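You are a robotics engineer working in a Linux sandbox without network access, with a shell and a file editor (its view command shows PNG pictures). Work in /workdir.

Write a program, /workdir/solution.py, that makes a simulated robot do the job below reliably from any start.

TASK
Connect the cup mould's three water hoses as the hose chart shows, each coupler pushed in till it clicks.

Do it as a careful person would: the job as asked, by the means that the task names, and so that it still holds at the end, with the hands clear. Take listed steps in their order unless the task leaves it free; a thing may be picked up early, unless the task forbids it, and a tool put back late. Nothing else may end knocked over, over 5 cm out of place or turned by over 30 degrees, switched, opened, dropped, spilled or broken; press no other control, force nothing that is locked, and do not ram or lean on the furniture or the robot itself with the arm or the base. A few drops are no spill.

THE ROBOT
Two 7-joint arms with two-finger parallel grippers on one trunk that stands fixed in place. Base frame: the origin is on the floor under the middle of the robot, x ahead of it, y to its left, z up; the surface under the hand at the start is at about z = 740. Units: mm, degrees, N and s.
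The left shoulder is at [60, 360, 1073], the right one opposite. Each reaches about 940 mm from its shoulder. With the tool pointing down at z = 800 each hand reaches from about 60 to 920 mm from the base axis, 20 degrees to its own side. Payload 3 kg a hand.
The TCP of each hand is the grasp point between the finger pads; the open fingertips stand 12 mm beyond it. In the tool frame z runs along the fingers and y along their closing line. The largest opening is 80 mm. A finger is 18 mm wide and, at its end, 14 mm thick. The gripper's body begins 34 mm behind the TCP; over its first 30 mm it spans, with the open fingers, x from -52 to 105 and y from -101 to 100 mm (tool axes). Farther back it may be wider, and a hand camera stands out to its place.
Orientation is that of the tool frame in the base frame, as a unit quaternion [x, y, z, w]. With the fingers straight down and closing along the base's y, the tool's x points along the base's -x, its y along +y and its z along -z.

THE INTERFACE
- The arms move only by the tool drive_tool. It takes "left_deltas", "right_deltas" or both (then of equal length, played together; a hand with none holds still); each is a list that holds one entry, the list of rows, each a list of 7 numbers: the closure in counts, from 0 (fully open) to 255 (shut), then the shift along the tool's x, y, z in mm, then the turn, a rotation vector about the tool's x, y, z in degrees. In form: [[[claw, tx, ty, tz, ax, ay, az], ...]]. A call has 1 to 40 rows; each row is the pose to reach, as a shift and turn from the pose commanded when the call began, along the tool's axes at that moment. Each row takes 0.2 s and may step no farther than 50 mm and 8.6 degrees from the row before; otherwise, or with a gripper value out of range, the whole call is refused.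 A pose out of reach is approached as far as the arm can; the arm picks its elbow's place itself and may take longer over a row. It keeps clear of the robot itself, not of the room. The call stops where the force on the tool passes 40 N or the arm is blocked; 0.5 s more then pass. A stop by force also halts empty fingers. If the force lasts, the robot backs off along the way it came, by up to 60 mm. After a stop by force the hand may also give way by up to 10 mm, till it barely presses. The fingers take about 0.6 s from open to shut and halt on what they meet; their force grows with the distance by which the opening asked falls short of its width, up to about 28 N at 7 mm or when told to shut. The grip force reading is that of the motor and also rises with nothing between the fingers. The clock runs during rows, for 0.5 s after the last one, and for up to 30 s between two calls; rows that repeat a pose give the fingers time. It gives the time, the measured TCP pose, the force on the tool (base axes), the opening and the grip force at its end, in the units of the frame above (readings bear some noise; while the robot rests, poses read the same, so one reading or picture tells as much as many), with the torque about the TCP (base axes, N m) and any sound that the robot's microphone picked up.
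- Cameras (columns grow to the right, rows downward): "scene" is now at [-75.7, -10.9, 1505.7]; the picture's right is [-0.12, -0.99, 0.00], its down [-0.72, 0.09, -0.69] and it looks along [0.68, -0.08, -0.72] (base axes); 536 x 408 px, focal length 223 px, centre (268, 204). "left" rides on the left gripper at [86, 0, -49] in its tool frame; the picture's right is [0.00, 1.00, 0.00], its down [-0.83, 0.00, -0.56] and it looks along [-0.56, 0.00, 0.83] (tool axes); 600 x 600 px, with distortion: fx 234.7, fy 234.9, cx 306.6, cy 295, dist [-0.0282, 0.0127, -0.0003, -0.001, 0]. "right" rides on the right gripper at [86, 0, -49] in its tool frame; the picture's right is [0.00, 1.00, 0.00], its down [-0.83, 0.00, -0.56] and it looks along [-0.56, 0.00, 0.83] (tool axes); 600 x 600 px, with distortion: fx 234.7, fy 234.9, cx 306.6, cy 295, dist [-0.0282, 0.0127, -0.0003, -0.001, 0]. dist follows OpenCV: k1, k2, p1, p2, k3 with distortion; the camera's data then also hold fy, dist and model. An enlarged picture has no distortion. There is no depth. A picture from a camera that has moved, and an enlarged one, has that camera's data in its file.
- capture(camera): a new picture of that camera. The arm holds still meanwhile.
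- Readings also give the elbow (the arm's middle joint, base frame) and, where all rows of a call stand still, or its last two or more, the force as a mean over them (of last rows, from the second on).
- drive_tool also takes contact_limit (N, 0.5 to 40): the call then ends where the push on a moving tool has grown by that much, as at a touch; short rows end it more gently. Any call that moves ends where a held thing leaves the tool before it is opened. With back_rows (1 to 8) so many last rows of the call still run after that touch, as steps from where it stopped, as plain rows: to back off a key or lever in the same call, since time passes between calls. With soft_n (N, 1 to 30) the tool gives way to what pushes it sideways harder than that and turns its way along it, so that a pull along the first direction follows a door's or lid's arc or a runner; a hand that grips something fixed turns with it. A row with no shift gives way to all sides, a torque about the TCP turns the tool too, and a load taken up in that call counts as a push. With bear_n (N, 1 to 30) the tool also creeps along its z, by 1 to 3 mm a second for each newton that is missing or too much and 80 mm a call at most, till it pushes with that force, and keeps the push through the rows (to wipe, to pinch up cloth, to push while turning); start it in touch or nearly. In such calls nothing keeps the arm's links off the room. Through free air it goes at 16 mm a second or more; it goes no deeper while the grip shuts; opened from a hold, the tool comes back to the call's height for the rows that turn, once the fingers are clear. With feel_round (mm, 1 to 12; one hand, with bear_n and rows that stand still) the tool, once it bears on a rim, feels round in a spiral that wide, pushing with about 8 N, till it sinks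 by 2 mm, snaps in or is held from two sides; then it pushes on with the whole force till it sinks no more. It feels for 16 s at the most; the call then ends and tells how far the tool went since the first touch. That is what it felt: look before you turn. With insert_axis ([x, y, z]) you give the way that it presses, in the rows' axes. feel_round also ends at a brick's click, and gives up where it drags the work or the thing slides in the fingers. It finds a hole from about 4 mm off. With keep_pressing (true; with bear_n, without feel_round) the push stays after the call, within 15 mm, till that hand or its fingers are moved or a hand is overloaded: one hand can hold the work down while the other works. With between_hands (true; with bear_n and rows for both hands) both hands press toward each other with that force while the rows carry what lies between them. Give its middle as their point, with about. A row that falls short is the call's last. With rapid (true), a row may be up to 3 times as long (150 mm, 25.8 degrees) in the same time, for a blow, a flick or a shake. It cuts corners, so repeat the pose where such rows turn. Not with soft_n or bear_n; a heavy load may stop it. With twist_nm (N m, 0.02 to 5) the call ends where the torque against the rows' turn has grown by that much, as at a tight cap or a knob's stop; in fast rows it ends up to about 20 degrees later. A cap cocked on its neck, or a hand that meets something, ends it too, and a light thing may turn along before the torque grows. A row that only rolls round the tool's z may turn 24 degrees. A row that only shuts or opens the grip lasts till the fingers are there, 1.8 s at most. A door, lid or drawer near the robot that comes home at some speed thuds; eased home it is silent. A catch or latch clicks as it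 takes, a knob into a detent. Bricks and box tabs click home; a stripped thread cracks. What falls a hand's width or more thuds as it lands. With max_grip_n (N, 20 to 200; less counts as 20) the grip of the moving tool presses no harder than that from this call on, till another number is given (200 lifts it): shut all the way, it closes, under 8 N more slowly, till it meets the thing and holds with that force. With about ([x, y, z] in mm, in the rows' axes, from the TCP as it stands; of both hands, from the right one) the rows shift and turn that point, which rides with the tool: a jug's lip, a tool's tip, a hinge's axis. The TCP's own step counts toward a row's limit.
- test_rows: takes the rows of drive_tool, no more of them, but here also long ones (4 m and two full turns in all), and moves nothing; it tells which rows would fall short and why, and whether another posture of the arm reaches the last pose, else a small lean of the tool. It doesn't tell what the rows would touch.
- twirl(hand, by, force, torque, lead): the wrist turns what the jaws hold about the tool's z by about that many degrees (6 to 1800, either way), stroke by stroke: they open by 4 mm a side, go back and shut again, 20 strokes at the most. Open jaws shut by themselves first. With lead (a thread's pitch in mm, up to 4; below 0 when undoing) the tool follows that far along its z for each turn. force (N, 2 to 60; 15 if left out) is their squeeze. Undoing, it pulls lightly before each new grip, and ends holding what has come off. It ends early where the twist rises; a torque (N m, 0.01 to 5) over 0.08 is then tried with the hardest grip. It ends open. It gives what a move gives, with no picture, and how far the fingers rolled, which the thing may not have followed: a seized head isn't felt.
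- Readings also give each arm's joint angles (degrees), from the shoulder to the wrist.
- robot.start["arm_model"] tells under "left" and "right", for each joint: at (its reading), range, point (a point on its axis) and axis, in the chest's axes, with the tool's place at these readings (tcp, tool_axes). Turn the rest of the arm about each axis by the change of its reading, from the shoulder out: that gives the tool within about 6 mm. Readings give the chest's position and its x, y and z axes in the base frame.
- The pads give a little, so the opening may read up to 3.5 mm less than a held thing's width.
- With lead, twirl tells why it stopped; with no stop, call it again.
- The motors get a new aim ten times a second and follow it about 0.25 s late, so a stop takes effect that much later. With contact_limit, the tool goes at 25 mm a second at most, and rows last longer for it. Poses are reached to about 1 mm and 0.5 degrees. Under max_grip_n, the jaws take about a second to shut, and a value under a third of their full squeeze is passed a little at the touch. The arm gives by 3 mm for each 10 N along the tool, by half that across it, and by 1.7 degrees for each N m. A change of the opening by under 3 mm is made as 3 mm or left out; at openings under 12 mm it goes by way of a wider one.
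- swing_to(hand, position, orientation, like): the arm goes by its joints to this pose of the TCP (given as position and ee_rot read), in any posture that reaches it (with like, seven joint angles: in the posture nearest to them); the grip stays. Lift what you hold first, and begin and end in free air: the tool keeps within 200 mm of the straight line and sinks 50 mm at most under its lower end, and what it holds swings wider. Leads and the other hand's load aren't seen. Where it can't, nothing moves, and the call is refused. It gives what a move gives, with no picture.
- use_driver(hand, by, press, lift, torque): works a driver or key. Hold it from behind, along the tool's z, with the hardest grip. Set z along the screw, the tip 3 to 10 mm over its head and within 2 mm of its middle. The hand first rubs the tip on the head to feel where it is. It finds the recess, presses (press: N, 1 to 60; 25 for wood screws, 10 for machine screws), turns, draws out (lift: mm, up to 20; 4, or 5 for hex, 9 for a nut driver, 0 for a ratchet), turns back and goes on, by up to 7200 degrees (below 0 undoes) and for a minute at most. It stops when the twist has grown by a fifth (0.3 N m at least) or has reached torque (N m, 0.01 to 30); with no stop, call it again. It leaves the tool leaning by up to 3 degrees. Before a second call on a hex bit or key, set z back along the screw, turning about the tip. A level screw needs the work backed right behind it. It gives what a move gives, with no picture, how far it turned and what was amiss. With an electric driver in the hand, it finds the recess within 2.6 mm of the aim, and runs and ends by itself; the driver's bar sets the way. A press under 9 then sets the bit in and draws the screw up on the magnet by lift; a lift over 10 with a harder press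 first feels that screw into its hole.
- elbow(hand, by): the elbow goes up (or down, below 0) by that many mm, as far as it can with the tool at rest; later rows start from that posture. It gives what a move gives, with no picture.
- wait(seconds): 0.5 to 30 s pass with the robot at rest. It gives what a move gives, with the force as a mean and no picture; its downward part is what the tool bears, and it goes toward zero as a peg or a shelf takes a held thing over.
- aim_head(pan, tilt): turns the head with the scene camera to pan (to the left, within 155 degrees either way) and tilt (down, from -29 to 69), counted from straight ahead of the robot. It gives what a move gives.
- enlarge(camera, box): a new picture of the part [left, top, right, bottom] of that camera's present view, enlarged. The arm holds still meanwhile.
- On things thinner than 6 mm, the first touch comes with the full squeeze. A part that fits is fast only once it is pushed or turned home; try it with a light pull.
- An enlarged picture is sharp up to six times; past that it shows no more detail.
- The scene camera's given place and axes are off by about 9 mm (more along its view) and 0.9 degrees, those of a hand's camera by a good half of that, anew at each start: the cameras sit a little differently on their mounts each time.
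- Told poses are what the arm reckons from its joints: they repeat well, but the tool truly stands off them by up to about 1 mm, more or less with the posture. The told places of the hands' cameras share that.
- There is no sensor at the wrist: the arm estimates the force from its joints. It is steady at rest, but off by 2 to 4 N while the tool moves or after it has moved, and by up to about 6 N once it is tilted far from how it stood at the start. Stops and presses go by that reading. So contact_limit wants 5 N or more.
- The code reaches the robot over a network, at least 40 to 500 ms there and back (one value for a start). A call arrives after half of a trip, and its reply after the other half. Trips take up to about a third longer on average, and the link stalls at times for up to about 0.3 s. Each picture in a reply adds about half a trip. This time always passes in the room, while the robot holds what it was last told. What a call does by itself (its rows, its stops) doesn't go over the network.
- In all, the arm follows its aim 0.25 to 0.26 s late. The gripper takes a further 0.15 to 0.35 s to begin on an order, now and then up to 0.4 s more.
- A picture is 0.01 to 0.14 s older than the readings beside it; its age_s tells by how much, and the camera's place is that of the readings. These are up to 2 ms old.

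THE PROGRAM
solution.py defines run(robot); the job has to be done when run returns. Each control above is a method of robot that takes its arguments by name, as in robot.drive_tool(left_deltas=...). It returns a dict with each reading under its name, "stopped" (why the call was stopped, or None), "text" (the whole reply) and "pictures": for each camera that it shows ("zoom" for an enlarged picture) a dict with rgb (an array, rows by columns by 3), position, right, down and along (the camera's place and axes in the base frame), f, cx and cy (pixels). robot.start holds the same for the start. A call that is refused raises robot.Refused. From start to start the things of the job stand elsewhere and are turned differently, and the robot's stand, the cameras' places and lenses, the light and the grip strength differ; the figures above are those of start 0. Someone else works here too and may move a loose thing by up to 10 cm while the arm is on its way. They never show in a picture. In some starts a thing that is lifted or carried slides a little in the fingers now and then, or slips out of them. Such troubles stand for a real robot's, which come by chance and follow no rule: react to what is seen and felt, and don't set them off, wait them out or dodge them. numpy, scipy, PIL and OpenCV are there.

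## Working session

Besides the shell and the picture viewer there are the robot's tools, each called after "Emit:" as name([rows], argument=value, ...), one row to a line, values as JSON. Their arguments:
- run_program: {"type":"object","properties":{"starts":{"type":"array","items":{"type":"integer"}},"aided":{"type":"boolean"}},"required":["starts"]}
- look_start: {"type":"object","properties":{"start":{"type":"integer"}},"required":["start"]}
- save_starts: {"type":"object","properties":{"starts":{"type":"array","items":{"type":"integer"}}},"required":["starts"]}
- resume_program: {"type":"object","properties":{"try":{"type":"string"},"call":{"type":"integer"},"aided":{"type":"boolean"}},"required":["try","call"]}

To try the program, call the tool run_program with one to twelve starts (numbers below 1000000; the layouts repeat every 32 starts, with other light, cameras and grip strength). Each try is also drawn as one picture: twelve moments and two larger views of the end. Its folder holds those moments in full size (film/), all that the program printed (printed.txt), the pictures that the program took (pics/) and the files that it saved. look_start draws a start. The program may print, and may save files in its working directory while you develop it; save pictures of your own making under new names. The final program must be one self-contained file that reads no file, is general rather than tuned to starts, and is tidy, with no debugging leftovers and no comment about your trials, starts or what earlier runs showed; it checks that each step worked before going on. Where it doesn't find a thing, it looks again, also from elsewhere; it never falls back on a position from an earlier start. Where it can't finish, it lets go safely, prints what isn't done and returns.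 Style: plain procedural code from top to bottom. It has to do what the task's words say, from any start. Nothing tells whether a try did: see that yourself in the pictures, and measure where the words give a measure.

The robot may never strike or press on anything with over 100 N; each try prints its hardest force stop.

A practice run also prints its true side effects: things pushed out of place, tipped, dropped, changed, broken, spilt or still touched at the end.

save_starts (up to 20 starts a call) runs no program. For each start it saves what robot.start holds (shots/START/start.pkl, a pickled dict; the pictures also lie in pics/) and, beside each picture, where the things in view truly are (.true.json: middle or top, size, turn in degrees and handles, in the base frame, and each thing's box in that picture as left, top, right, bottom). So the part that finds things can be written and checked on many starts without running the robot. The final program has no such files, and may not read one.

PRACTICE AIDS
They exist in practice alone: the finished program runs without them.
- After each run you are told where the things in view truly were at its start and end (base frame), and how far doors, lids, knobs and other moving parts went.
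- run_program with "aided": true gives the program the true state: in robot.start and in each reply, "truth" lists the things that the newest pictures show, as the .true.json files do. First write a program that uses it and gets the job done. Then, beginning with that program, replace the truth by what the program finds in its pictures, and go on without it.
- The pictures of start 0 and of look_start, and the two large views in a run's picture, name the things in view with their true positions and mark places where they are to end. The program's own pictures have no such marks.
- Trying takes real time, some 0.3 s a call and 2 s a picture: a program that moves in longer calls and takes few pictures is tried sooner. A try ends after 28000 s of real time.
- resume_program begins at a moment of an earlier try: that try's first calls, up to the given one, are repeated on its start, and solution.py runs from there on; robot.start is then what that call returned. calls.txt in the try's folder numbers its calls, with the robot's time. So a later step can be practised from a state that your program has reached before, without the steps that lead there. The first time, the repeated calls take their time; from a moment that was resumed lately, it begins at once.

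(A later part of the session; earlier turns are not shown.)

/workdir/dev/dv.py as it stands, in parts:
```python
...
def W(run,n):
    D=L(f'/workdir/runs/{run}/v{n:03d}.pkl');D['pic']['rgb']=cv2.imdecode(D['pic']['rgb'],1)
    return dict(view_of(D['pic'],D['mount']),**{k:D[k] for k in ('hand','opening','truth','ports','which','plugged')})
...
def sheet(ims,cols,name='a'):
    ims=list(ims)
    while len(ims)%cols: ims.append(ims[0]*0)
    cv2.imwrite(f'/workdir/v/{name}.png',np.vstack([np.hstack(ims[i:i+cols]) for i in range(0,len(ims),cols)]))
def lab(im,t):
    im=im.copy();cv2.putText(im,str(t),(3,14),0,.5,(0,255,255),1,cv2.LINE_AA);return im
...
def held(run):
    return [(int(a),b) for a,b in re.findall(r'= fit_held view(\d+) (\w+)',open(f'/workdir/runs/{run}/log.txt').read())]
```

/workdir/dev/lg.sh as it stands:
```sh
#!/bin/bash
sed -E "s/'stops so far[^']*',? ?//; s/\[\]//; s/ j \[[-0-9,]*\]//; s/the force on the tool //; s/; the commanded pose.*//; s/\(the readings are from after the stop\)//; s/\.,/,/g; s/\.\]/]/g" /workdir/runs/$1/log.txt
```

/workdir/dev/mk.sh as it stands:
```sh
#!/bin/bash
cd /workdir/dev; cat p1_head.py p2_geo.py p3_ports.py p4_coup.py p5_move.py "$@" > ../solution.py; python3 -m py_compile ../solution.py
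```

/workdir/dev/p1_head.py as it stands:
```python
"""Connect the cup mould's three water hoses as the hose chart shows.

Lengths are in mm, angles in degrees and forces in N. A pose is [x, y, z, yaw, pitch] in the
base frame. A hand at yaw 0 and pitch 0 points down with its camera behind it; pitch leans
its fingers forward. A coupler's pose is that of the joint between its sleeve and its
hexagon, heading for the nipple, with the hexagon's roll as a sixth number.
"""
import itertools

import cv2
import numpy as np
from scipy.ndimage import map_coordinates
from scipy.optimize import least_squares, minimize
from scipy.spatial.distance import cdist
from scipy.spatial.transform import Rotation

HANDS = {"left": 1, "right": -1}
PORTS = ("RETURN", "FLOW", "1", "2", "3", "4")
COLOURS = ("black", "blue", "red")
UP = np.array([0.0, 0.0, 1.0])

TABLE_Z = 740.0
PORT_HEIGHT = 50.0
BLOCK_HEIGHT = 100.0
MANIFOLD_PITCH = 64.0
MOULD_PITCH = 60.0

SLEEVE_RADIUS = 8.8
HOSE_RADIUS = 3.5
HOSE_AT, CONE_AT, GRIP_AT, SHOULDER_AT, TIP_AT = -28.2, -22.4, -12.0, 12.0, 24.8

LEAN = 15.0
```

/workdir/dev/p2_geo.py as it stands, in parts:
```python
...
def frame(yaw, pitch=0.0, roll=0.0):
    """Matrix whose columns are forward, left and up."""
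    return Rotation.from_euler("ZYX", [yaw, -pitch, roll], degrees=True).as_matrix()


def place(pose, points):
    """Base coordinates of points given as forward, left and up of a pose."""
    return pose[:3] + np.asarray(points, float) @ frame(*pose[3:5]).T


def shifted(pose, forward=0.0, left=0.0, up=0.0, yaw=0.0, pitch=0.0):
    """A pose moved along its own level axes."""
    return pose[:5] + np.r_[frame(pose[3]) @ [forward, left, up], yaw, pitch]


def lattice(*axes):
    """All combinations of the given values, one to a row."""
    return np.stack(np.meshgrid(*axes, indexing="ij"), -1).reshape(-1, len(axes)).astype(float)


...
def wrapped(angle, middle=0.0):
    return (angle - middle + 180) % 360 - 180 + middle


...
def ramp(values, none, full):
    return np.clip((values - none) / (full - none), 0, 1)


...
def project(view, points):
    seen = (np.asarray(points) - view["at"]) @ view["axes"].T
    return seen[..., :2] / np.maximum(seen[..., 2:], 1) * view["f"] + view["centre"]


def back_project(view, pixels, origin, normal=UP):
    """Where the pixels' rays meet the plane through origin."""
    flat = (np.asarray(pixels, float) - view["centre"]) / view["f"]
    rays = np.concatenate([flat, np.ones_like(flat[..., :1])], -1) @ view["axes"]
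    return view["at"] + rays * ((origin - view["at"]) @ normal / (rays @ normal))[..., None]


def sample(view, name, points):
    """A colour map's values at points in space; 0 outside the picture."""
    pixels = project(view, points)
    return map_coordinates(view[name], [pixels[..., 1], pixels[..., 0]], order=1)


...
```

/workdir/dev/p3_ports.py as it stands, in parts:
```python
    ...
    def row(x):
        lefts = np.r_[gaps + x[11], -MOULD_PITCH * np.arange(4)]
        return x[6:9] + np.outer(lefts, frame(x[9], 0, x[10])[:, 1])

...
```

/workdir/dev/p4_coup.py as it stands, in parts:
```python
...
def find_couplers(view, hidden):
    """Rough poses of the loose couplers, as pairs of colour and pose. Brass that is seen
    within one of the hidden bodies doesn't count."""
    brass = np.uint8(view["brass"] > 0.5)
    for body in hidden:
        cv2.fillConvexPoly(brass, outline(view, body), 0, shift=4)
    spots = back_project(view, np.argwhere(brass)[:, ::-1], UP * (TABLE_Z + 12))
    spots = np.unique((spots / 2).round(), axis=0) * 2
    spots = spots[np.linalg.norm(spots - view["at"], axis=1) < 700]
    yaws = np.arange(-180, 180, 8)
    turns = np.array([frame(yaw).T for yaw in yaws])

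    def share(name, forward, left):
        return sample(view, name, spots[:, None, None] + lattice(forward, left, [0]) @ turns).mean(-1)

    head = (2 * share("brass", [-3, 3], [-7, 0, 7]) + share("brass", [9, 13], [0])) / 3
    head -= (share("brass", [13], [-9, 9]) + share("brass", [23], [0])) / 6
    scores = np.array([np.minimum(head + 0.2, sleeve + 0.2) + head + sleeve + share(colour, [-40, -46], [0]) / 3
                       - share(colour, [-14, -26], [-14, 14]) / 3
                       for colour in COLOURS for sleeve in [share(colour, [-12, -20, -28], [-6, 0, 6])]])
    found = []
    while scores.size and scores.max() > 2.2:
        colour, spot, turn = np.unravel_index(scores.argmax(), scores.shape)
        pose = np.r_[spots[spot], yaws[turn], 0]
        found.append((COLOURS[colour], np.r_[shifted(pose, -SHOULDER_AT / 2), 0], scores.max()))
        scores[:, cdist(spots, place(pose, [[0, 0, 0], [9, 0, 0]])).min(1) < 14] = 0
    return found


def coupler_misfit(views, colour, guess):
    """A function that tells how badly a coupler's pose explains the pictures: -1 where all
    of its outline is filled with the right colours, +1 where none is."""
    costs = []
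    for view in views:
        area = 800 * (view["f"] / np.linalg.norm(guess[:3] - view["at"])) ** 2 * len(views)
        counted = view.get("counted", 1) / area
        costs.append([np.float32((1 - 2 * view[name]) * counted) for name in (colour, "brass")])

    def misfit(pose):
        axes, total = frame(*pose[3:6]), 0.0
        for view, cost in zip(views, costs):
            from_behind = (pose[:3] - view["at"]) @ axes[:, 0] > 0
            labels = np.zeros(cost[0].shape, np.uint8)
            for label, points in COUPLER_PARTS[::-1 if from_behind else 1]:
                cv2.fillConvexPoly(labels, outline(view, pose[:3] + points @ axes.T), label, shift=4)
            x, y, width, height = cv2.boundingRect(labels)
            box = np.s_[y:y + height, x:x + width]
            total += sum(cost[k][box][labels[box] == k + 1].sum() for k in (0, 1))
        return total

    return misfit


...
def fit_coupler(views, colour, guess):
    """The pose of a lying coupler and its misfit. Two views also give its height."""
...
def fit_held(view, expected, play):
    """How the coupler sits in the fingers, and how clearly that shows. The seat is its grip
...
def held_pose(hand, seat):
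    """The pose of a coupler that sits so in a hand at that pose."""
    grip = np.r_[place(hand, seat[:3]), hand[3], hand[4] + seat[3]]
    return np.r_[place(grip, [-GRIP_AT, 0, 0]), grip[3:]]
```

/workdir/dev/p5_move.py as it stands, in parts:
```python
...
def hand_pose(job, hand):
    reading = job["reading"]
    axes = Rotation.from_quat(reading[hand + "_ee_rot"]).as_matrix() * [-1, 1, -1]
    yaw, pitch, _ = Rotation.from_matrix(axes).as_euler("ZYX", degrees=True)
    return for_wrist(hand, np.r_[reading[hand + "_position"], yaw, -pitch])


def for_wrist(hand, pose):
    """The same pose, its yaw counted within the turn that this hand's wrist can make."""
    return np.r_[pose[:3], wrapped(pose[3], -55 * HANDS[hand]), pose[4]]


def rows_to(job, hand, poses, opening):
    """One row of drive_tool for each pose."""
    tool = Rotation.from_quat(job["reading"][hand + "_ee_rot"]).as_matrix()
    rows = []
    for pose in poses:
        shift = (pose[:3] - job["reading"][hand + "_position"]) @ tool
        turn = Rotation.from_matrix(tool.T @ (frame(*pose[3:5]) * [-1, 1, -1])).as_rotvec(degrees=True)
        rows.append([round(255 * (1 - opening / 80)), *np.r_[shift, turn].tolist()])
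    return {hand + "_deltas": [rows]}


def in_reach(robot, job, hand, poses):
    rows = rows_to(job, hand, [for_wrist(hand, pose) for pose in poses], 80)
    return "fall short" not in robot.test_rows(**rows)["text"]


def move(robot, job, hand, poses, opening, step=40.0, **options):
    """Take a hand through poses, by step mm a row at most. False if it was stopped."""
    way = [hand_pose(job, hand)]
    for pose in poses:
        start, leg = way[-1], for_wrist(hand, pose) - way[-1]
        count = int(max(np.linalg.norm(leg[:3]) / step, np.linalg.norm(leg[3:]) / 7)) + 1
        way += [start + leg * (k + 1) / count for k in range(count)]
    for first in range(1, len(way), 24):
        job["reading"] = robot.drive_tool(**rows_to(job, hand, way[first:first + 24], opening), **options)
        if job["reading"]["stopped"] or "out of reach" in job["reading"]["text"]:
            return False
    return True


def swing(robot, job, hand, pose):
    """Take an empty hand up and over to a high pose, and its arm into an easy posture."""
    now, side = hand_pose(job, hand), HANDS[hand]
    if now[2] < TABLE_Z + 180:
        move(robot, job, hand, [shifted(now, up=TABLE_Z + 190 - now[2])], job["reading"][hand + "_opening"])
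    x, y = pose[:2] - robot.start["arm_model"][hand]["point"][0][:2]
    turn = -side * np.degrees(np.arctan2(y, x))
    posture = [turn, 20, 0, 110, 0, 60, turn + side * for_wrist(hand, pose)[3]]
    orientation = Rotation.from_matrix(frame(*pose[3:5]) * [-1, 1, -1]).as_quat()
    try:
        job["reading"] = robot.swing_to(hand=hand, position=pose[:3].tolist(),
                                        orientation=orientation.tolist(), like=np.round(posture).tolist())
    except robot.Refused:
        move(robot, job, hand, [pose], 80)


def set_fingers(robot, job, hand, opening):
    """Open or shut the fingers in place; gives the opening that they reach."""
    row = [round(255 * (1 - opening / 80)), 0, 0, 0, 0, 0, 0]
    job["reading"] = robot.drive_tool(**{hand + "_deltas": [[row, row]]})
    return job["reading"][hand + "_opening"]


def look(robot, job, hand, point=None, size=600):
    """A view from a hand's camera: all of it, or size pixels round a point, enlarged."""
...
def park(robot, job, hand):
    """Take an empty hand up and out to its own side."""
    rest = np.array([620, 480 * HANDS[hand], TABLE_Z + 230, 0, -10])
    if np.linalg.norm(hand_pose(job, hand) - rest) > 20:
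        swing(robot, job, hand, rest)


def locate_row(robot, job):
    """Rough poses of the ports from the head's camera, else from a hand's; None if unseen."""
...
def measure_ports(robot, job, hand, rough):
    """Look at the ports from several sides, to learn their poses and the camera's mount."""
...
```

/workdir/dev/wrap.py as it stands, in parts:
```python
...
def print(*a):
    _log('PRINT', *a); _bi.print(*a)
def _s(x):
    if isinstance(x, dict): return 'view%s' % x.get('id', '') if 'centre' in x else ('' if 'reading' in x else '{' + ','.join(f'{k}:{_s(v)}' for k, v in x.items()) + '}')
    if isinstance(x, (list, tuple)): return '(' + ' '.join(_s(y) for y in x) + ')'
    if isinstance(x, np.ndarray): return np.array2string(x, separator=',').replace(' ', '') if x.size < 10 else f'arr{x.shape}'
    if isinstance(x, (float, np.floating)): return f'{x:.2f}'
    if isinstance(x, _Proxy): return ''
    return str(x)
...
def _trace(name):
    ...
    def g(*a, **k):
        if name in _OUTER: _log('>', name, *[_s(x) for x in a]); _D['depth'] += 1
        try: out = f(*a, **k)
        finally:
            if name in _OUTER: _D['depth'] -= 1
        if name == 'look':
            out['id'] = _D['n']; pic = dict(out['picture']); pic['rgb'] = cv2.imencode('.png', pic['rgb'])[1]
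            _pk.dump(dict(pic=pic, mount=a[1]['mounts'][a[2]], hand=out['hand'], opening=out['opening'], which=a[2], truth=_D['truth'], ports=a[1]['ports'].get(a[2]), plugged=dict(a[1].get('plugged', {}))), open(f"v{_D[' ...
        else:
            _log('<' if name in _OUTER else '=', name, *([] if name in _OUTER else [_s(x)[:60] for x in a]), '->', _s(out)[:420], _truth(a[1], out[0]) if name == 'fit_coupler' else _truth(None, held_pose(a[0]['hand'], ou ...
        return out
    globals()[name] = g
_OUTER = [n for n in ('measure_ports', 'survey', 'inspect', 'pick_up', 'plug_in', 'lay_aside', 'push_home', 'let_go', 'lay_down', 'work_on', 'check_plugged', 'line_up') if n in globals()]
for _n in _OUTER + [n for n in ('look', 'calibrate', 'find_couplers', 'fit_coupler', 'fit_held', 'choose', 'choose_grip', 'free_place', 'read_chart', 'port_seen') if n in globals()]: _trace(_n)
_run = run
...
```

Emit:
resume_program(try="runs/009_start11", call=121, aided=true)

```text
start 11: the program ran to its end; ended at 557 s after 161 calls; force stops 14, the hardest at 45 N; side effects: cl blue hose a is still touched; picture: runs/010_start11/film.png
truly, at the start (base frame, mm): blue hose middle [544.0, 204.0, 745.0]; blue coupler middle [669.0, 219.0, 749.0], turned -18.0 degrees; blue coupler middle [633.0, 115.0, 749.0], turned -21.0 degrees; black hose middle [499.0, -17.0, 745.0]; black coupler middle [606.0, 50.0, 749.0], turned 6.0 degrees; black coupler middle [617.0, -60.0, 749.0], turned 7.0 degrees; red hose middle [513.0, -292.0, 745.0]; red coupler middle [593.0, -161.0, 749.0], turned 30.0 degrees; red coupler middle [665.0, -315.0, 749.0], turned 11.0 degrees
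truly, at the end (base frame, mm): blue hose middle [620.0, 124.0, 747.0]; blue coupler middle [675.0, 147.0, 798.0], turned -9.0 degrees; blue coupler middle [712.0, 48.0, 749.0], turned -22.0 degrees; black hose middle [592.0, -106.0, 760.0]; black coupler middle [714.0, -80.0, 789.0], turned -40.0 degrees; black coupler middle [692.0, -118.0, 750.0], turned 102.0 degrees; red hose middle [513.0, -292.0, 745.0]; red coupler middle [594.0, -162.0, 749.0], turned 44.0 degrees; red coupler middle [665.0, -315.0, 749.0], turned 11.0 degrees; steel dowel middle [646.0, -605.0, 768.0], turned -90.0 degrees; steel dowel middle [590.0, -605.0, 768.0], turned -90.0 degrees; dowel block middle [618.0, -605.0, 751.0], turned -90.0 degrees; finger pad middle [508.0, -616.0, 755.0], turned -90.0 degrees; hose chart middle [943.0, -32.0, 873.0], turned -90.0 degrees; gripper finger middle [508.0, -728.0, 780.0], turned 90.0 degrees
```

```bash
cd /workdir/dev; ./lg.sh 010_start11 | grep -E "RES|fit_held" | sed 's/= fit_held.*->//' | paste - - | cut -c1-190; ./lg.sh 010_start11 | grep -E "passed" | cut -c1-190 | head -8;  ./lg.sh 010_start11 | head -14 | cut -c1-200
```

```text
 ([-1.6,-0.4,-4.6,-15] 1.48) err [-0.9,-0.9,1.3] tilt 91	RES (0, 0, 0) NO wiggle2 [-0.4, 0.6, -0.9] [-3.2  0.  -1.7  0.1 -1.2] [ -1.6  -0.4  -4.6 -15. ]
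 ([-3.2,-0.8,-3.4,-13.4] 1.42) err [-1.1,-0.6,0.8] tilt 93	RES (0, 1, 0) snap [-23.9, 1.2, 2.5] [-0.8 -0.1 -0.4  0.1 -1.2] [ -3.2  -0.8  -3.4 -13.4]
 ([-3.2,-0.5,-3.2,-14.1] 1.44) err [-1.7,-0.5,1.2] tilt 90	RES (0, -1, 0) snap [-24.5, 1.9, 5.1] [-1.2 -0.1  0.5 -0.1 -0.8] [ -3.2  -0.5  -3.2 -14.1]
 ([-3.4,-0.6,-3.3,-12] 1.43) err [-1.4,-0.6,0.9] tilt 93	RES (0, 2, 0) snap [-22.9, 2.6, 1.7] [-1.  -0.1 -1.3 -0.1 -0.7] [ -3.4  -0.6  -3.3 -12. ]
 ([-3.2,-0.7,-3.3,-14.8] 1.47) err [-1.2,-0.7,1.1] tilt 88	RES (0, -2, 0) NO wiggle1 [0.7, 1.3, -0.2] [-5.2 -0.2 -0.6  0.1 -0.4] [ -3.2  -0.7  -3.3 -14.8]
 ([-3,-0.2,-2.8,-13.2] 1.41) err [-1.2,-0.3,1.3] tilt 92	RES (0, 3, 0) snap [-24.4, 3.2, -1.1] [-0.6  0.5 -2.5  0.  -0.6] [ -3.   -0.2  -2.8 -13.2]
 ([-2.4,-0.7,-3.1,-18.8] 1.56) err [-1.4,-0.8,1.6] tilt 85	RES (0, -3, 0) NO [0.7, -1.4, -3.9] [-13.   -0.1  -1.6  -0.2  -0.2] [ -2.4  -0.7  -3.1 -18.8]
 ([-2.8,-0.1,-2.4,-14.2] 1.55) err [-1.3,-1,1.2] tilt 95	RES (1, 0, 0) snap [-2.0, -1.1, 0.0] [-0.6 -0.5 -0.2 -0.2 -0.8] [ -2.8  -0.1  -2.4 -14.2]
 ([-3.4,-0.8,-2,-12.9] 1.44) err [-1,-1.1,0.8] tilt 92	RES (-1, 0, 0) snap [-2.5, 0.2, -2.5] [-1.   0.6 -0.4 -0.2 -0.8] [ -3.4  -0.8  -2.  -12.9]
 ([-3.2,-1,-1.7,-10.9] 1.41) err [-1.3,-0.8,1.3] tilt 92	RES (2, 0, 0) NO wiggle1 [1.5, -2.3, -2.1] [-12.4  -0.7  -1.5   0.1  -0.2] [ -3.2  -1.   -1.7 -10.9]
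 ([-3.2,-0.5,-2.1,-12.9] 1.40) err [-1.4,-1.2,1.4] tilt 89	RES (-2, 0, 0) snap [-5.2, 0.2, -0.9] [-1.   1.9 -0.4  0.2 -0.8] [ -3.2  -0.5  -2.1 -12.9]
 ([-2.8,-0.5,-1.7,-10.9] 1.42) err [-1.1,-0.5,0.9] tilt 93	RES (3, 0, 0) snap [-23.2, -2.1, 3.7] [-0.5 -2.8  0.3 -0.4 -0.8] [ -2.8  -0.5  -1.7 -10.9]
 ([-3.6,-0.4,-2,-9.4] 1.32) err [-0.9,-0.2,0.6] tilt 92	RES (-3, 0, 0) NO [1.6, -0.3, -2.1] [-13.7  -0.5  -1.5  -0.   -0.1] [-3.6 -0.4 -2.  -9.4]
 ([0,-1.1,-0.5,-26.1] 1.21) err [2.5,-1.1,-0.2] tilt 100	RES (0, 0, 3) NO [-0.8, -0.3, -2.4] [-7.5 -0.4 -1.2  0.2  0.2] [  0.   -1.1  -0.5 -26.1]
 ([-2,-1,3.3,-25.1] 1.27) err [-0.2,-2.1,-0] tilt 138	RES (0, 0, -3) NO [-3.1, 1.1, 1.1] [-5.1 -1.5 -3.6 -0.2 -0.2] [ -2.   -1.    3.3 -25.1]
 ([-3.6,-0.3,3,-26.4] 0.67) err [-2.8,-0.4,-3.3] tilt 157	RES (0, 0, 6) NO [-24.4, -0.5, -4.4] [-2.3 -1.  -3.9 -0.4 -0.3] [ -3.6  -0.3   3.  -26.4]
 ([-3.4,-1.1,4.9,-24.8] 1.04) err [-2.9,-1,-1.3] tilt 147	RES (0, 0, -6) NO [-5.2, 0.0, 1.1] [-4.2 -0.8 -4.5 -0.2  0. ] [ -3.4  -1.1   4.9 -24.8]
 ([-2.8,-0.7,3.8,-25.1] 0.71) err [-1.4,-1.1,-3.9] tilt 161	RES (0, 0, 10) NO [-23.3, 0.2, -3.8] [-0.7 -1.1 -4.6 -0.1 -0.4] [ -2.8  -0.7   3.8 -25.1]
 ([-4.6,-0.1,7.8,-23.1] 0.90) err [-1.6,-0.5,-2.1] tilt 156	RES (0, 0, 0) NO [-23.1, 2.2, 1.2] [-0.4 -0.9 -1.7 -0.1  0.4] [ -4.6  -0.1   7.8 -23.1]
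 ([-4.2,-0.5,8.8,-22.6] 0.60) err [2.2,-1.1,-5.7] tilt 174	RES (0, 0, 0) NO [-18.5, 2.0, 11.2] [ 1.3 -0.2  0.   0.1  0.9] [ -4.2  -0.5   8.8 -22.6]
#6 t=196.8 l n=6 c=255 [704.9,148,794,0.2,14.7] F [-1.6,0.5,-2.1] op 17.1 {'contact_limit': 28} ['heard: snap', 'stopped in row 4 (left hand): passed its limit at 40 N 
#40 t=278.7 l n=7 c=255 [703.1,147.9,791.9,0.2,18.1] F [-3.1,-0.3,-0.7] op 17.1 {'contact_limit': 28} ['stopped in row 7 (left hand): passed its limit at 41 N 
#43 t=284.2 l n=6 c=255 [703.6,147.9,792,-0,17.7] F [-3.3,-1,-0.7] op 17.1 {'contact_limit': 28} ['stopped in row 5 (left hand): passed its limit at 41 N 
#90 t=396.4 l n=9 c=255 [698.4,146.2,782.7,-0.9,28.7] F [-2.9,0.5,-1.7] op 17.1 {'contact_limit': 28} ['stopped in row 8 (left hand): passed its limit at 41 N 
#92 t=401.3 l n=10 c=255 [698.7,146,788.3,-0.1,29.1] F [-6.2,1.1,-0.7] op 17.1 {'contact_limit': 28} ['stopped in row 8 (left hand): passed its limit at 41 N 
#101 t=422.3 l n=7 c=255 [705.7,148.3,788.5,0.1,22.3] F [-3.2,0.6,-0.2] op 17.4 {'contact_limit': 28} ['stopped in row 6 (left hand): passed its limit at 40 N 
#110 t=443.8 l n=7 c=255 [705.4,145.4,784.1,0,31.7] F [-3.8,0,0.5] op 17.1 {'contact_limit': 28} ['stopped in row 7 (left hand): passed its limit at 40 N 
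#113 t=450.1 l n=6 c=255 [706.1,144.7,783.5,0.1,32.5] F [-4.9,-0.1,1.7] op 17.1 {'contact_limit': 28} ['stopped in row 6 (left hand): passed its limit at 42 N 
= fit_held view1 [-2,-0.4,-4.7,-15] 6 -> ([-1.6,-0.4,-4.6,-15] 1.48) err [-0.9,-0.9,1.3] tilt 91
#2 t=186.7 l n=7 c=255 [686.9,148.2,796,-0.1,15.2] F [1.1,0.5,-2] op 16.7  
#3 t=191.2 l n=18 c=255 [700.9,147.8,793.7,0.2,13.8] F [-0.4,0.6,-0.9] op 16.7 {'contact_limit': 28} ["stopped in row 18 (left hand): changed by as much as was asked
#4 t=193.3 l n=6 c=255 [700.9,148.1,793.6,-0,14.3] F [-17.6,2,-3.1] op 16.7 {'contact_limit': 28} 
#5 t=195.2 l n=5 c=255 [701.4,147.9,793.4,0.1,14.4] F [-35.5,5.5,2.2] op 16.7 {'contact_limit': 28} 
#6 t=196.8 l n=6 c=255 [704.9,148,794,0.2,14.7] F [-1.6,0.5,-2.1] op 17.1 {'contact_limit': 28} ['heard: snap', 'stopped in row 4 (left hand): passed its limit at 40 N 
RES (0, 0, 0) NO wiggle2 [-0.4, 0.6, -0.9] [-3.2  0.  -1.7  0.1 -1.2] [ -1.6  -0.4  -4.6 -15. ]
#7 t=199.3 l n=8 c=255 [690.5,147.3,794.7,0.1,14.8] F [3,0.4,-2.2] op 16.7  ['heard: pop']
#8 t=201.1 l n=5 c=255 [665.6,148.2,795.6,-0.5,15.4] F [4.1,0.7,-2.5] op 16.7  
= fit_held view9 [-1.6,-0.4,-4.6,-15] 6 -> ([-3.2,-0.8,-3.4,-13.4] 1.42) err [-1.1,-0.6,0.8] tilt 93
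#10 t=204.6 l n=7 c=255 [689.3,148.1,795.1,0.1,13.6] F [-0.1,0.2,-1.1] op 16.7  
#11 t=208.9 l n=17 c=255 [705.2,148.1,795.2,0.1,12.2] F [-23.9,1.2,2.5] op 16.7 {'contact_limit': 28} ['heard: snap']
RES (0, 1, 0) snap [-23.9, 1.2, 2.5] [-0.8 -0.1 -0.4  0.1 -1.2] [ -3.2  -0.8  -3.4 -13.4]
#12 t=211.1 l n=7 c=255 [702.3,148,794.6,0.3,14.1] F [12.7,-2.8,-6.2] op 16.7  
```

```bash
cd /workdir/dev && python3 - <<'E'
s=open('p1_head.py').read()
s=s.replace('''COLOURS = ("black", "blue", "red")
''','''CHART = {"black": ("2", "4"), "blue": ("FLOW", "1"), "red": ("RETURN", "3")}
COLOURS = tuple(CHART)  # in the order of work: red spans the other two, so it comes last
''')
s=s.replace('''LEAN = 15.0
''','''LEAN = 15.0  # keeps the gripper's body off the block while a coupler is held level
SEAT = np.array([0.0, 0.0, -5.5, -LEAN])
''')
open('p1_head.py','w').write(s)
s=open('p2_geo.py').read()
s=s.replace('''def shifted(pose''','''def relative(pose, points):
    """Forward, left and up of a pose for points given in base coordinates."""
    return (np.asarray(points)[..., :3] - pose[:3]) @ frame(*pose[3:5])


def shifted(pose''')
open('p2_geo.py','w').write(s)
s=open('p4_coup.py').read()
s=s.replace("scores.max() > 2.2","scores.max() > 2.6")
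s=s.replace('''def coupler_misfit(''','''def trace_hose(view, colour, coupler):
    """Poses along a coupler's hose, 6 mm apart, each heading for the coupler."""
    start = back_project(view, project(view, place(coupler, [HOSE_AT, 0, 0])), UP * (TABLE_Z + 6))
    poses = [np.r_[start, wrapped(coupler[3]), 0]]
    bends = lattice(range(-30, 31, 3), range(-20, 21, 4))
    while len(poses) < 90:
        yaws = np.radians(poses[-1][3] + bends[:, :1] + bends[:, 1:] * np.arange(6))
        ahead = np.stack([np.cos(yaws), np.sin(yaws), 0 * yaws], -1)
        lines = poses[-1][:3] - 6 * ahead.cumsum(1)
        across = [sample(view, colour, lines + left * np.cross(UP, ahead)) for left in (-7, -2.5, 0, 2.5, 7)]
        ridge = np.tensordot([-0.25, 0.35, 0.3, 0.35, -0.25], across, 1) @ [0.25, 0.2, 0.15, 0.15, 0.15, 0.1]
        best = np.argmax(ridge - np.sum((bends / 70) ** 2, 1))
        if ridge[best] < 0.25:
            break
        poses.append(np.r_[lines[best, 0], np.degrees(yaws[best, 0]), 0])
    return poses


def clutter(view, grip, width, opening):
    """How much of the table is covered where either finger would come down beside a thing."""
    spots = lattice(range(-12, 13, 2), np.arange(width / 2 + 3.5, opening / 2 + 17, 1.5), [0])
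    return max(np.mean(sample(view, "any", place(grip, spots * [1, side, 1])) > 0.7) for side in (-1, 1))


def centre_on_hose(view, colour, guess):
    """The pose on the hose's middle line that is next to a guess, or None."""
    line = lattice(range(-14, 15, 4), [-6.5, -2.5, 0, 2.5, 6.5], [0]).reshape(-1, 5, 3)
    poses = [shifted(guess, 0, left, 0, yaw) for left, yaw in lattice(range(-9, 10), range(-24, 25, 4))]
    ridge = sample(view, colour, [place(pose, line) for pose in poses]).mean(1) @ [-0.25, 0.35, 0.3, 0.35, -0.25]
    return poses[ridge.argmax()] if ridge.max() > 0.5 else None


def gap_at(view, colour, port):
    """How far the coupler in a port stands out from home; None if none is in it."""
    gaps = np.arange(-3, 14, 0.5)

    def share(name, forward):
        patch = lattice(forward, [-5, -2, 2, 5], [SLEEVE_RADIUS - 1])
        return sample(view, name, [place(port, patch - [SHOULDER_AT + gap, 0, 0]) for gap in gaps]).mean(1)

    sleeve, head = share(colour, range(-20, 0)), share("brass", range(1, 8))
    best = np.argmax(head - share("brass", range(-7, 0)))
    return gaps[best] if min(sleeve[best], head[best]) > 0.45 else None


def coupler_misfit(''')
s=s.replace('''        counted = view.get("counted", 1) / area
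        costs.append([np.float32((1 - 2 * view[name]) * counted) for name in (colour, "brass")])''','''        costs.append([np.float32((1 - 2 * view[name]) / area) for name in (colour, "brass")])''')
open('p4_coup.py','w').write(s)
s=open('p5_move.py').read()
a=s.index('def for_wrist'); b=s.index('def rows_to')
s=s[:a]+'''def bearing(hand, pose):
    """The direction in which a pose lies from this hand's shoulder."""
    x, y, _ = pose[:3] - SHOULDERS[hand]
    return np.degrees(np.arctan2(y, x))


def for_wrist(hand, pose):
    """The same pose, its yaw counted within the turn that this hand's wrist can make."""
    return np.r_[pose[:3], wrapped(pose[3], bearing(hand, pose) - 45 * HANDS[hand]), pose[4]]


def in_reach(hand, pose):
    """Whether the arm is long enough for a pose and the wrist turns far enough."""
    turn = wrapped(pose[3] - bearing(hand, pose) + 45 * HANDS[hand])
    return abs(turn) < 152 and 330 < np.linalg.norm(place(pose, [0, 0, 207]) - SHOULDERS[hand]) < 760


'''+s[b:]
a=s.index('def in_reach(robot'); b=s.index('def move(')
s=s[:a]+s[b:]
s=s.replace('''        if job["reading"]["stopped"] or''','''        job["popped"] |= heard(job, "pop")
        if job["reading"]["stopped"] or''')
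s=s.replace('''def move(''','''def heard(job, sound):
    return any(line.startswith("heard") and sound in line for line in job["reading"]["text"].splitlines())


def move(''')
s=s.replace('''    x, y = pose[:2] - robot.start["arm_model"][hand]["point"][0][:2]
    turn = -side * np.degrees(np.arctan2(y, x))
''','''    turn = -side * bearing(hand, pose)
''').replace('''job["reading"][hand + "_opening"])
    turn =''','''80)
    turn =''').replace("range(1, len(way), 24)","range(1, len(way), 30)").replace("first + 24","first + 30")
s=s.replace('''    if now[2] < TABLE_Z + 180:
        move(robot, job, hand, [shifted(now, up=TABLE_Z + 190 - now[2])], 80)''','''    move(robot, job, hand, [shifted(now, up=max(TABLE_Z + 190 - now[2], 0))], 80)''')
open('p5_move.py','w').write(s)
s=open('p1_head.py').read()
s=s.replace('''PORTS =''','''SHOULDERS = {hand: np.array([60.0, 360.0 * side, 1073.0]) for hand, side in HANDS.items()}
PORTS =''')
open('p1_head.py','w').write(s)
E
cat > p6_plan.py <<'E'


# ---------------------------------------------------------------- planning

HAND_POINTS = np.vstack([lattice([-10, 10], [-30, 0, 30], [-12]),
                         lattice([-10, 10], [-45, 45], [15]),
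                         lattice([-30, 0, 30], range(-104, 105, 16), [36]),
                         lattice([42, 54], range(-48, 49, 16), [42]),
                         lattice(range(-108, -30, 19), range(-40, 41, 16), [33, 90])])


def obstacles(job):
    """Boxes, from the middle of the ports: the blocks on their plates, the chart behind
    them and each coupler that is plugged in."""
    lefts = {name: relative(job["middle"], pose)[1] for name, pose in job["row"].items()}
    left, right = max(lefts.values()), min(lefts.values())
    boxes = [[(0, right - 38, -PORT_HEIGHT), (140, left + 38, BLOCK_HEIGHT - PORT_HEIGHT)],
             [(-6, right - 62, -PORT_HEIGHT), (146, left + 60, 18 - PORT_HEIGHT)],
             [(170, right, -PORT_HEIGHT), (300, left, 230)]]
    boxes += [[(-48, lefts[name] - 10, -10), (0, lefts[name] + 10, 10)] for name in job["plugged"]]
    return np.array(boxes)


def hand_fits(job, pose):
    """Whether a hand can come straight down to a pose without meeting anything fixed."""
    points = relative(job["middle"], place(pose, HAND_POINTS))[:, None]
    low, high = obstacles(job).transpose(1, 0, 2)
    return not np.any(np.all(points[..., :2] > low[:, :2] - 6, 2) & np.all(points < high + 6, 2))


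def grip_of(coupler):
    """The hand's pose that takes a coupler by its sleeve, ready for plugging."""
    x, y, z = place(coupler, [GRIP_AT - 1.5, 0, 0])
    return np.array([x, y, max(z + 4, TABLE_Z + 15.5), coupler[3], LEAN])


def loop_area(job, colour):
    """Corners of the part of the table over which a hose hangs once it is plugged in."""
    depth = 195 - np.linalg.norm(np.subtract(*[job["row"][name] for name in CHART[colour]])) / 4
    return np.vstack([place(job["row"][name], [[0, -15, 0], [0, 15, 0], [-depth, 0, 0]]) for name in CHART[colour]])


def clearance(pose, areas):
    """How far a coupler lies outside the convex hulls of all these areas."""
    hulls = [cv2.convexHull(np.float32(area[:, :2])) for area in areas]
    return min([-cv2.pointPolygonTest(hull, (x, y), True) for hull in hulls
                for x, y, _ in place(pose, [[HOSE_AT, 0, 0], [TIP_AT, 0, 0]]).tolist()], default=np.inf)


def hanging_loops(job, colour):
    """The areas under the other hoses, as far as these are plugged in."""
    return [loop_area(job, other) for other in COLOURS if other != colour and job["plugged"] >= set(CHART[other])]


def hands_for(job, pose, name):
    """The hands that can take a coupler from that pose to a port, the nearer one first."""
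    port, grip = job["row"][name], grip_of(pose)
    poses = (grip, shifted(grip, 30, 0, 135), shifted(port, -24, 0, 5, 0, LEAN))
    hands = sorted(HANDS, key=lambda hand: -HANDS[hand] * (2 * port[1] + pose[1]))
    return [hand for hand in hands if all(in_reach(hand, pose) for pose in poses) and hand_fits(job, grip)]


def choose(job, colour, ends):
    """The next end to handle for a hose, its port and the areas that it should stay out of.
    An end of another hose that lies in the way comes first, and has no port."""
    own = [end for end in ends if end["colour"] == colour]
    names = [name for name in CHART[colour] if name not in job["plugged"]]
    swept = np.vstack([loop_area(job, colour)] + [pose[:3] for end in own for pose in [end["pose"], *end["hose"]]])
    others = [end for end in ends if end["colour"] != colour and job["cleared"][colour] < 6]
    areas = [swept if len(names) == 2 else loop_area(job, colour)]
    blocking = [end for end in others if clearance(end["pose"], areas) < 15]
    if blocking:
        job["cleared"][colour] += 1
        end = max(blocking, key=lambda end: clearance(end["pose"], areas))
        return end, None, areas + hanging_loops(job, end["colour"])
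    # The left end of the hose's bow goes to the left port, so that the hose gets no twist.
    own.sort(key=lambda end: -end["hose"][-1][3] - end["pose"][1] / 2)
    # The end that has to go away from the other one comes first, so that the hose is pulled.
    pulls = [np.linalg.norm(job["row"][name][:2] - other["pose"][:2]) for name, other in zip(names, own[::-1])]
    return own[np.argmax(pulls)], names[np.argmax(pulls)], hanging_loops(job, colour)


def free_places(job, end, name, areas):
    """Poses to lay an end down at, the best first: near, clear of the areas and the other
    hoses, within its own hose's length, and fit for taking it to its port if it has one."""
    pose, colour = end["pose"], end["colour"]
    yaw = pose[3] + np.clip(np.clip(wrapped(pose[3]), -45, 45) - wrapped(pose[3]), -100, 100)
    spots = place(job["middle"], lattice(range(-235, -90, 15), range(-380, 381, 15), [SLEEVE_RADIUS - PORT_HEIGHT]))
    around = spots[:, None] + lattice(range(-45, 31, 4), range(-42, 43, 4), [0]) @ frame(yaw).T
    crowd = sum(sample(end["view"], other, around) > 0.6 for other in COLOURS if other != colour).mean(1)
    way = np.linalg.norm(spots[:, :2] - pose[:2], axis=1)
    costs = np.abs(way - 50) + 200 * ramp(crowd, 0, 0.04)
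    for mate in end["mates"]:
        costs += 4 * np.maximum(90 - np.linalg.norm(spots - mate[:3], axis=1), 0)
    span = np.linalg.norm(np.subtract(*[job["row"][port] for port in CHART[colour]]))
    for port in job["plugged"] & set(CHART[colour]):
        costs[np.linalg.norm(spots - place(job["row"][port], [-40, 0, 0]), axis=1) > span / 2 + 175] = np.inf
    for index in np.argsort(costs)[:np.isfinite(costs).sum()]:
        goal = np.r_[spots[index], yaw, 0]
        if clearance(goal, areas) > 35 and (name is None or hands_for(job, shifted(goal, 20), name)):
            yield goal


def plan_drag(job, end, name, areas, skip):
    """A hand, a grip on the hose near an end and where to take it; None if there is none."""
    goals = list(itertools.islice(free_places(job, end, name, areas), 40))
    hose = end["hose"]
    for limit in (0.02, 0.1, 0.3):
        for index in range(3 + skip, min(len(hose) - 2, 34)):
            grip = np.r_[hose[index][:3], np.mean(hose[index - 1:index + 3], 0)[3:]]
            if clutter(end["view"], grip, 2 * HOSE_RADIUS + 3, HOSE_OPENING) > limit:
                continue
            if clearance(grip, hanging_loops(job, end["colour"])) < -20 - 300 * limit:
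                continue
            for goal in goals:
                moved = np.r_[place(goal, relative(end["pose"], grip))[:2], grip[2], grip[3] + goal[3] - end["pose"][3], 0]
                for hand in sorted(HANDS, key=lambda hand: -HANDS[hand] * grip[1]):
                    for flip in sorted((0, 180), key=lambda flip: abs(wrapped(grip[3] + flip))):
                        way = [shifted(pose, up=HOSE_GRIP_HEIGHT, yaw=flip) for pose in np.linspace(grip, moved, 4)]
                        if all(in_reach(hand, pose) and hand_fits(job, pose) for pose in way):
                            return hand, way[0], way[-1]
    return None
E
cat >> p1_head.py <<'E'
SLEEVE_OPENING, HOSE_OPENING = 28.0, 22.0
HOSE_GRIP_HEIGHT = 7.5
E
cat > p7_act.py <<'E'


# ---------------------------------------------------------------- handling the hoses

def hidden_bodies(job):
    return [place(job["middle"], lattice(*zip(low - 3, high + 3))) for low, high in obstacles(job)]


def take_over(robot, job, hand):
    """Give the table to one hand."""
    for other in HANDS:
        if other != hand:
            park(robot, job, other)
    job["hand"] = hand


def survey(robot, job, colour):
    """The loose hose ends, seen from above; from other sides too till all of one colour show."""
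    hand, best = job["hand"], []
    wanted = {other: len(set(names) - job["plugged"]) for other, names in CHART.items()}

    def missing(ends):
        return wanted[colour] - sum(end["colour"] == colour for end in ends)

    for back, left, up in ((190, 30, 250), (220, 220, 200), (250, -110, 200), (80, 120, 250)):
        swing(robot, job, hand, shifted(job["middle"], -back, left * HANDS[hand], up, 0, -15))
        view, ends = look(robot, job, hand), []
        found = [(other, pose) for other, pose, _ in find_couplers(view, hidden_bodies(job))
                 if np.all(np.abs(relative(job["middle"], pose)[:2] + [80, 0]) < [300, 480])]
        for other in COLOURS:
            poses = [pose for seen, pose in found if seen == other][:wanted[other]]
            ends += [{"colour": other, "pose": pose, "hose": trace_hose(view, other, pose), "view": view,
                      "mates": [mate for mate in poses if mate is not pose]} for pose in poses]
        best = min(best, ends, key=missing)
        if not missing(best):
            return best
    return None


def grab(robot, job, hand, grip, opening, width):
    """Come down on a thing of that width and shut the fingers. False if it isn't held."""
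    if move(robot, job, hand, [shifted(grip, up=55), shifted(grip, up=24)], opening, 25):
        move(robot, job, hand, [shifted(grip, up=3), shifted(grip, up=1.5), grip], opening, 4, contact_limit=8)
        if hand_pose(job, hand)[2] < grip[2] + 4 and -4 < set_fingers(robot, job, hand, 0) - width < 1.5:
            return True
    let_go(robot, job, hand, opening)
    return False


def let_go(robot, job, hand, opening):
    """Open the fingers a little and draw them out upward."""
    set_fingers(robot, job, hand, opening + 4)
    pose = hand_pose(job, hand)
    move(robot, job, hand, [shifted(pose, up=25), shifted(pose, up=80)], opening + 4, 20)


def lay_down(robot, job, hand, grip, opening):
    move(robot, job, hand, [shifted(grip, up=2)], 0, 4, contact_limit=8)
    let_go(robot, job, hand, opening)


def lay_aside(robot, job, end, name, areas, skip):
    """Take a hose behind its coupler and draw that end to a free place."""
    plan = plan_drag(job, end, name, areas, skip)
    if plan is None:
        return False
    hand, grip, goal = plan
    take_over(robot, job, hand)
    move(robot, job, hand, [shifted(grip, 40, 0, 125)], 80)
    spot = shifted(grip, up=-HOSE_GRIP_HEIGHT)
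    spot = centre_on_hose(look(robot, job, hand, spot[:3], 280), end["colour"], spot)
    if spot is None:
        return False
    grip = shifted(spot, up=HOSE_GRIP_HEIGHT)
    move(robot, job, hand, [shifted(grip, up=110)], HOSE_OPENING)
    if not grab(robot, job, hand, grip, HOSE_OPENING, 2 * HOSE_RADIUS):
        return False
    arrived = move(robot, job, hand, [shifted(grip, up=16), shifted(goal, up=24)], 0, 12)
    lay_down(robot, job, hand, np.r_[hand_pose(job, hand)[:2], goal[2], hand_pose(job, hand)[3:]], HOSE_OPENING)
    return arrived


def pick_up(robot, job, hand, end):
    """Look closely at a coupler and take it by its sleeve. Tells "held", "blocked" or "gone"."""
    colour, pose = end["colour"], end["pose"]
    if not move(robot, job, hand, [shifted(pose, 30, 0, 135, 0, LEAN)], 80):
        return "blocked"
    top = look(robot, job, hand, pose[:3], 280)
    near = [found for seen, found, _ in find_couplers(top, hidden_bodies(job))
            if seen == colour and np.linalg.norm(found[:3] - pose[:3]) < 25]
    if not near:
        return "gone"
    pose = near[0]
    if not hand_fits(job, grip_of(pose)):
        return "blocked"
    move(robot, job, hand, [shifted(grip_of(pose), up=up) for up in (110, 60)], SLEEVE_OPENING)
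    pose, misfit = fit_coupler([top, look(robot, job, hand, pose[:3], 200)], colour, pose)
    if misfit > -0.6:
        return "gone"
    crowded = clutter(top, shifted(pose, GRIP_AT - 1.5), 2 * SLEEVE_RADIUS, SLEEVE_OPENING) > 0.05
    if crowded or abs(pose[4]) > 20 or not hand_fits(job, grip_of(pose)):
        return "blocked"
    return "held" if grab(robot, job, hand, grip_of(pose), SLEEVE_OPENING, 2 * SLEEVE_RADIUS) else "gone"


def holding(job, hand):
    return abs(job["reading"][hand + "_opening"] - 2 * SLEEVE_RADIUS) < 4


def seat_now(robot, job, hand, expected, play):
    """How the coupler sits in the fingers; None if it is gone or too far askew to be plugged."""
    if not holding(job, hand):
        return None
    seat, clearness = fit_held(look(robot, job, hand, hand_pose(job, hand)[:3], 200), expected, play)
    return seat if clearness > 0.9 and -33 < seat[3] < -5 else None


def aim_at(port, seat, gap, left=0.0, up=0.0):
    """The hand's pose that holds the coupler level, its tip that far before a port."""
    pose = np.r_[0, 0, 0, port[3], np.clip(-seat[3], 10, 30)]
    pose[:3] = place(port, [-gap, left, up]) - place(held_pose(pose, seat), [TIP_AT, 0, 0])
    return pose


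def carry(robot, job, hand, colour, port, seat):
    """Bring the held coupler before its port. A hose that trails goes round those that hang."""
    start, goal = hand_pose(job, hand), shifted(aim_at(port, seat, 30), -25, 0, 40)
    forward, left, _ = relative(goal, start)
    between = [name for name in job["plugged"] - set(CHART[colour])
               if min(left, 0) - 30 < relative(goal, job["row"][name])[1] < max(left, 0) + 30]
    way = [shifted(goal, min(forward, -30), left, 0, start[3] - goal[3])]
    if between and not job["plugged"] & set(CHART[colour]):
        lane = min(forward, -125)
        way = [shifted(goal, lane, left, 0, start[3] - goal[3]), shifted(goal, lane, 0.15 * left)]
    return move(robot, job, hand, way + [goal], 0, 15)


def push_home(robot, job, hand):
    """Push a coupler that has entered its port till it clicks, rocking it if it binds."""
    for rock, force in ((0, 22), (1.2, 25), (2.2, 28)):
        start = hand_pose(job, hand)
        way = [shifted(start, 0.7 * k, rock * np.sin(1.2 * k), 0.05 * k + rock * np.cos(1.2 * k)) for k in range(1, 31)]
        move(robot, job, hand, way, 0, contact_limit=force)
        if heard(job, "snap") or heard(job, "click"):
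            return True
    return False


def plug_in(robot, job, hand, colour, port):
    """Take the coupler just gripped to its port and push it home. False if it didn't click."""
    move(robot, job, hand, [shifted(hand_pose(job, hand), up=60)], 0, 12)
    seat = seat_now(robot, job, hand, SEAT, 6)
    if seat is None or not carry(robot, job, hand, colour, port, seat):
        return False
    for left, up in ((0, 1.2), (0, 3), (1.8, 0.5), (-1.8, 0.5)):
        move(robot, job, hand, [aim_at(port, seat, 30)], 0, 6)
        seat = seat_now(robot, job, hand, seat, 6)
        if seat is None:
            return False
        for gap, step in ((6, 5), (-14, 1.2)):
            move(robot, job, hand, [aim_at(port, seat, ahead, left, up) for ahead in (gap + 14, gap)], 0, step,
                 contact_limit=9)
        depth = relative(port, held_pose(hand_pose(job, hand), seat))[0] + TIP_AT
        if depth > 3 and holding(job, hand) and push_home(robot, job, hand):
            return True
    return False


def put_back(robot, job, hand, end, name, areas):
    """Lay the held coupler down where it can be gripped afresh."""
    pose = hand_pose(job, hand)
    if holding(job, hand):
        goals = (grip_of(goal) for goal in free_places(job, dict(end, pose=pose), name, areas))
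        grip = next((goal for goal in goals if in_reach(hand, goal)), grip_of(end["pose"]))
        clear = shifted(pose, -25) if relative(job["middle"], pose)[0] > -50 else pose
        high = [np.r_[each[:2], TABLE_Z + 95, each[3], LEAN] for each in (clear, grip)]
        if move(robot, job, hand, [clear, *high, shifted(grip, up=30)], 0, 12):
            move(robot, job, hand, [shifted(grip, up=2)], 0, 4, contact_limit=8)
    let_go(robot, job, hand, SLEEVE_OPENING)


def check_plugged(robot, job):
    """Look at each coupler that was plugged in. One that has crept out is pushed home again,
    and one that is gone is struck off."""
    job["popped"] = False
    for name in sorted(job["plugged"], key=lambda name: -HANDS[job["hand"]] * job["row"][name][1]):
        hand = "left" if job["row"][name][1] > 0 else "right"
        colour = next(colour for colour in COLOURS if name in CHART[colour])
        port = job["ports"][hand][name]
        take_over(robot, job, hand)
        now = hand_pose(job, hand)
        move(robot, job, hand, [shifted(now, up=max(port[2] + 110 - now[2], 0)), shifted(port, 25, 0, 110, 0, LEAN)], 80)
        gap = gap_at(look(robot, job, hand, place(port, [-20, 0, 0]), 220), colour, port)
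        if gap is not None and gap < 2.5:
            continue
        job["plugged"].remove(name)
        if gap is not None:
            grip = grip_of(shifted(port, -SHOULDER_AT - gap))
            move(robot, job, hand, [shifted(grip, up=100)], SLEEVE_OPENING)
            if grab(robot, job, hand, grip, SLEEVE_OPENING, 2 * SLEEVE_RADIUS):
                if push_home(robot, job, hand):
                    job["plugged"].add(name)
                let_go(robot, job, hand, SLEEVE_OPENING)


def work_on(robot, job, colour, failures):
    """Do the next step for a hose: plug an end in, or first make room. False if it failed."""
    ends = survey(robot, job, colour)
    if ends is None:
        return False
    end, name, areas = choose(job, colour, ends)
    hands = hands_for(job, end["pose"], name) if name and clearance(end["pose"], areas) > 0 else []
    if hands and failures % 3 != 2:
        hand = hands[failures // 3 % len(hands)]
        take_over(robot, job, hand)
        outcome = pick_up(robot, job, hand, end)
        if outcome == "held" and plug_in(robot, job, hand, colour, job["ports"][hand][name]):
            job["plugged"].add(name)
            let_go(robot, job, hand, SLEEVE_OPENING)
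            return True
        if outcome == "held":
            put_back(robot, job, hand, end, name, areas)
        if outcome != "blocked":
            return False
    return lay_aside(robot, job, end, name, areas, 3 * (failures // 2))
E
cat > main.py <<'E'


def run(robot):
    job = {"reading": robot.start, "mounts": dict.fromkeys(HANDS, np.zeros(6)), "ports": {}, "eyes": {},
           "plugged": set(), "popped": False, "cleared": dict.fromkeys(COLOURS, 0)}
    for hand in HANDS:
        park(robot, job, hand)
    rough = locate_row(robot, job)
    for hand in HANDS:
        take_over(robot, job, hand)
        if not (rough and measure_ports(robot, job, hand, rough)):
            park(robot, job, hand)
            print("Not done: the ports weren't found, so no hose is connected.")
            return
    job["row"] = {name: np.mean([job["ports"][hand][name] for hand in HANDS], 0) for name in PORTS}
    job["middle"] = shifted(np.mean([job["row"]["RETURN"], job["row"]["4"]], 0))

    failures = 0
    for _ in range(24):
        unfinished = [colour for colour in COLOURS if set(CHART[colour]) - job["plugged"]]
        if not unfinished or failures > 5:
            break
        failures = 0 if work_on(robot, job, unfinished[0], failures) else failures + 1
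        if job["popped"] or len(job["plugged"]) == len(PORTS):
            check_plugged(robot, job)

    for hand in HANDS:
        park(robot, job, hand)
    missing = [f"{colour} at {name}" for colour in COLOURS for name in CHART[colour] if name not in job["plugged"]]
    print("Not connected: " + ", ".join(missing) if missing else "All three hoses are connected.")
E
python3 - <<'E'
s=open('wrap.py').read()
s=s.replace("plugged=dict(a[1].get('plugged', {}))","plugged=set(a[1].get('plugged', ()))")
s=s.replace("if isinstance(x, dict): return","if isinstance(x, dict) and 'hose' in x: return f\"{x['colour']}{_s(x['pose'][[0,1,3]].round().astype(int))}/{len(x['hose'])}/{x['hose'][-1][3]:.0f}\"\n    if isinstance(x, dict): return")
s=s.replace("'choose', 'choose_grip', 'free_place', 'read_chart', 'port_seen'","'choose', 'plan_drag', 'gap_at', 'centre_on_hose', 'read_chart'").replace("'find_couplers', ","")
s=s.replace("'inspect', ","'put_back', ").replace("'let_go', 'lay_down', ","")
s=s.replace("[_s(x)[:60] for x in a]","[_s(x)[:40] for x in a]")
open('wrap.py','w').write(s)
E
cat > t7.py <<'E'
from dv import *
ims=[]
for run,n in [(a.split(':')[0],int(a.split(':')[1])) for a in sys.argv[1:]]:
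    v=W(run,n); row=v['ports']; job=dict(row=row,middle=np.mean([row['RETURN'],row['4']],0),plugged=set(v['plugged']),cleared=dict.fromkeys(COLOURS,0))
    t=time.time(); F=find_couplers(v,hidden_bodies(job)); ends=[]
    for c,p,s in F: ends.append(dict(colour=c,pose=p,hose=trace_hose(v,c,p),view=v,mates=[q for d,q,_ in F if d==c and q is not p]))
    col=[c for c in COLOURS if set(CHART[c])-job['plugged']][0]
    g=place(job['middle'],lattice(np.arange(120,-380,-1.25),np.arange(480,-480,-1.25),[-44])).reshape(400,-1,3)
    px=project(v,g).astype(np.float32); im=cv2.remap(v['picture']['rgb'][:,:,::-1].copy(),px[...,0],px[...,1],1)
    def P(p): q=relative(job['middle'],p); return (int((480-q[1])/1.25),int((120-q[0])/1.25))
    for k,e in enumerate(ends):
        for h in e['hose']: cv2.circle(im,P(h),1,(0,255,0) if k%2 else (255,255,0),-1)
        cv2.line(im,P(e['pose']),P(shifted(e['pose'],40)),(255,255,255))
    try:
        end,name,areas=choose(job,col,ends); hs=name and hands_for(job,end['pose'],name); plan=plan_drag(job,end,name,areas,0)
        for a in areas: cv2.polylines(im,[cv2.convexHull(np.array([P(p) for p in a]))],True,(255,0,255))
        cv2.circle(im,P(end['pose']),15,(0,255,255))
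        if plan: cv2.arrowedLine(im,P(plan[1]),P(plan[2]),(0,255,255),2)
    except Exception as e: name=hs=repr(e)[:30]
    ims.append(lab(im,f'{run}:{n} {name} {hs} {time.time()-t:.1f}s '+' '.join(f'{s:.1f}' for _,_,s in F)))
sheet(ims,2)
E
grep -m1 -n "find_couplers" ../runs/00[89]*/log.txt | cut -c1-70; python3 t7.py 009_start11:30 009_start4:30 009_start10:50 008_start2:27
```

```text
../runs/008_start11/log.txt:22:= find_couplers view27 (arr(8, 3)) -> (
../runs/008_start2/log.txt:22:= find_couplers view27 (arr(8, 3)) -> ((
../runs/009_start10/log.txt:37:= find_couplers view50 (arr(8, 3)) -> (
../runs/009_start11/log.txt:25:= find_couplers view30 (arr(8, 3)) -> (
../runs/009_start4/log.txt:25:= find_couplers view30 (arr(8, 3)) -> ((
```

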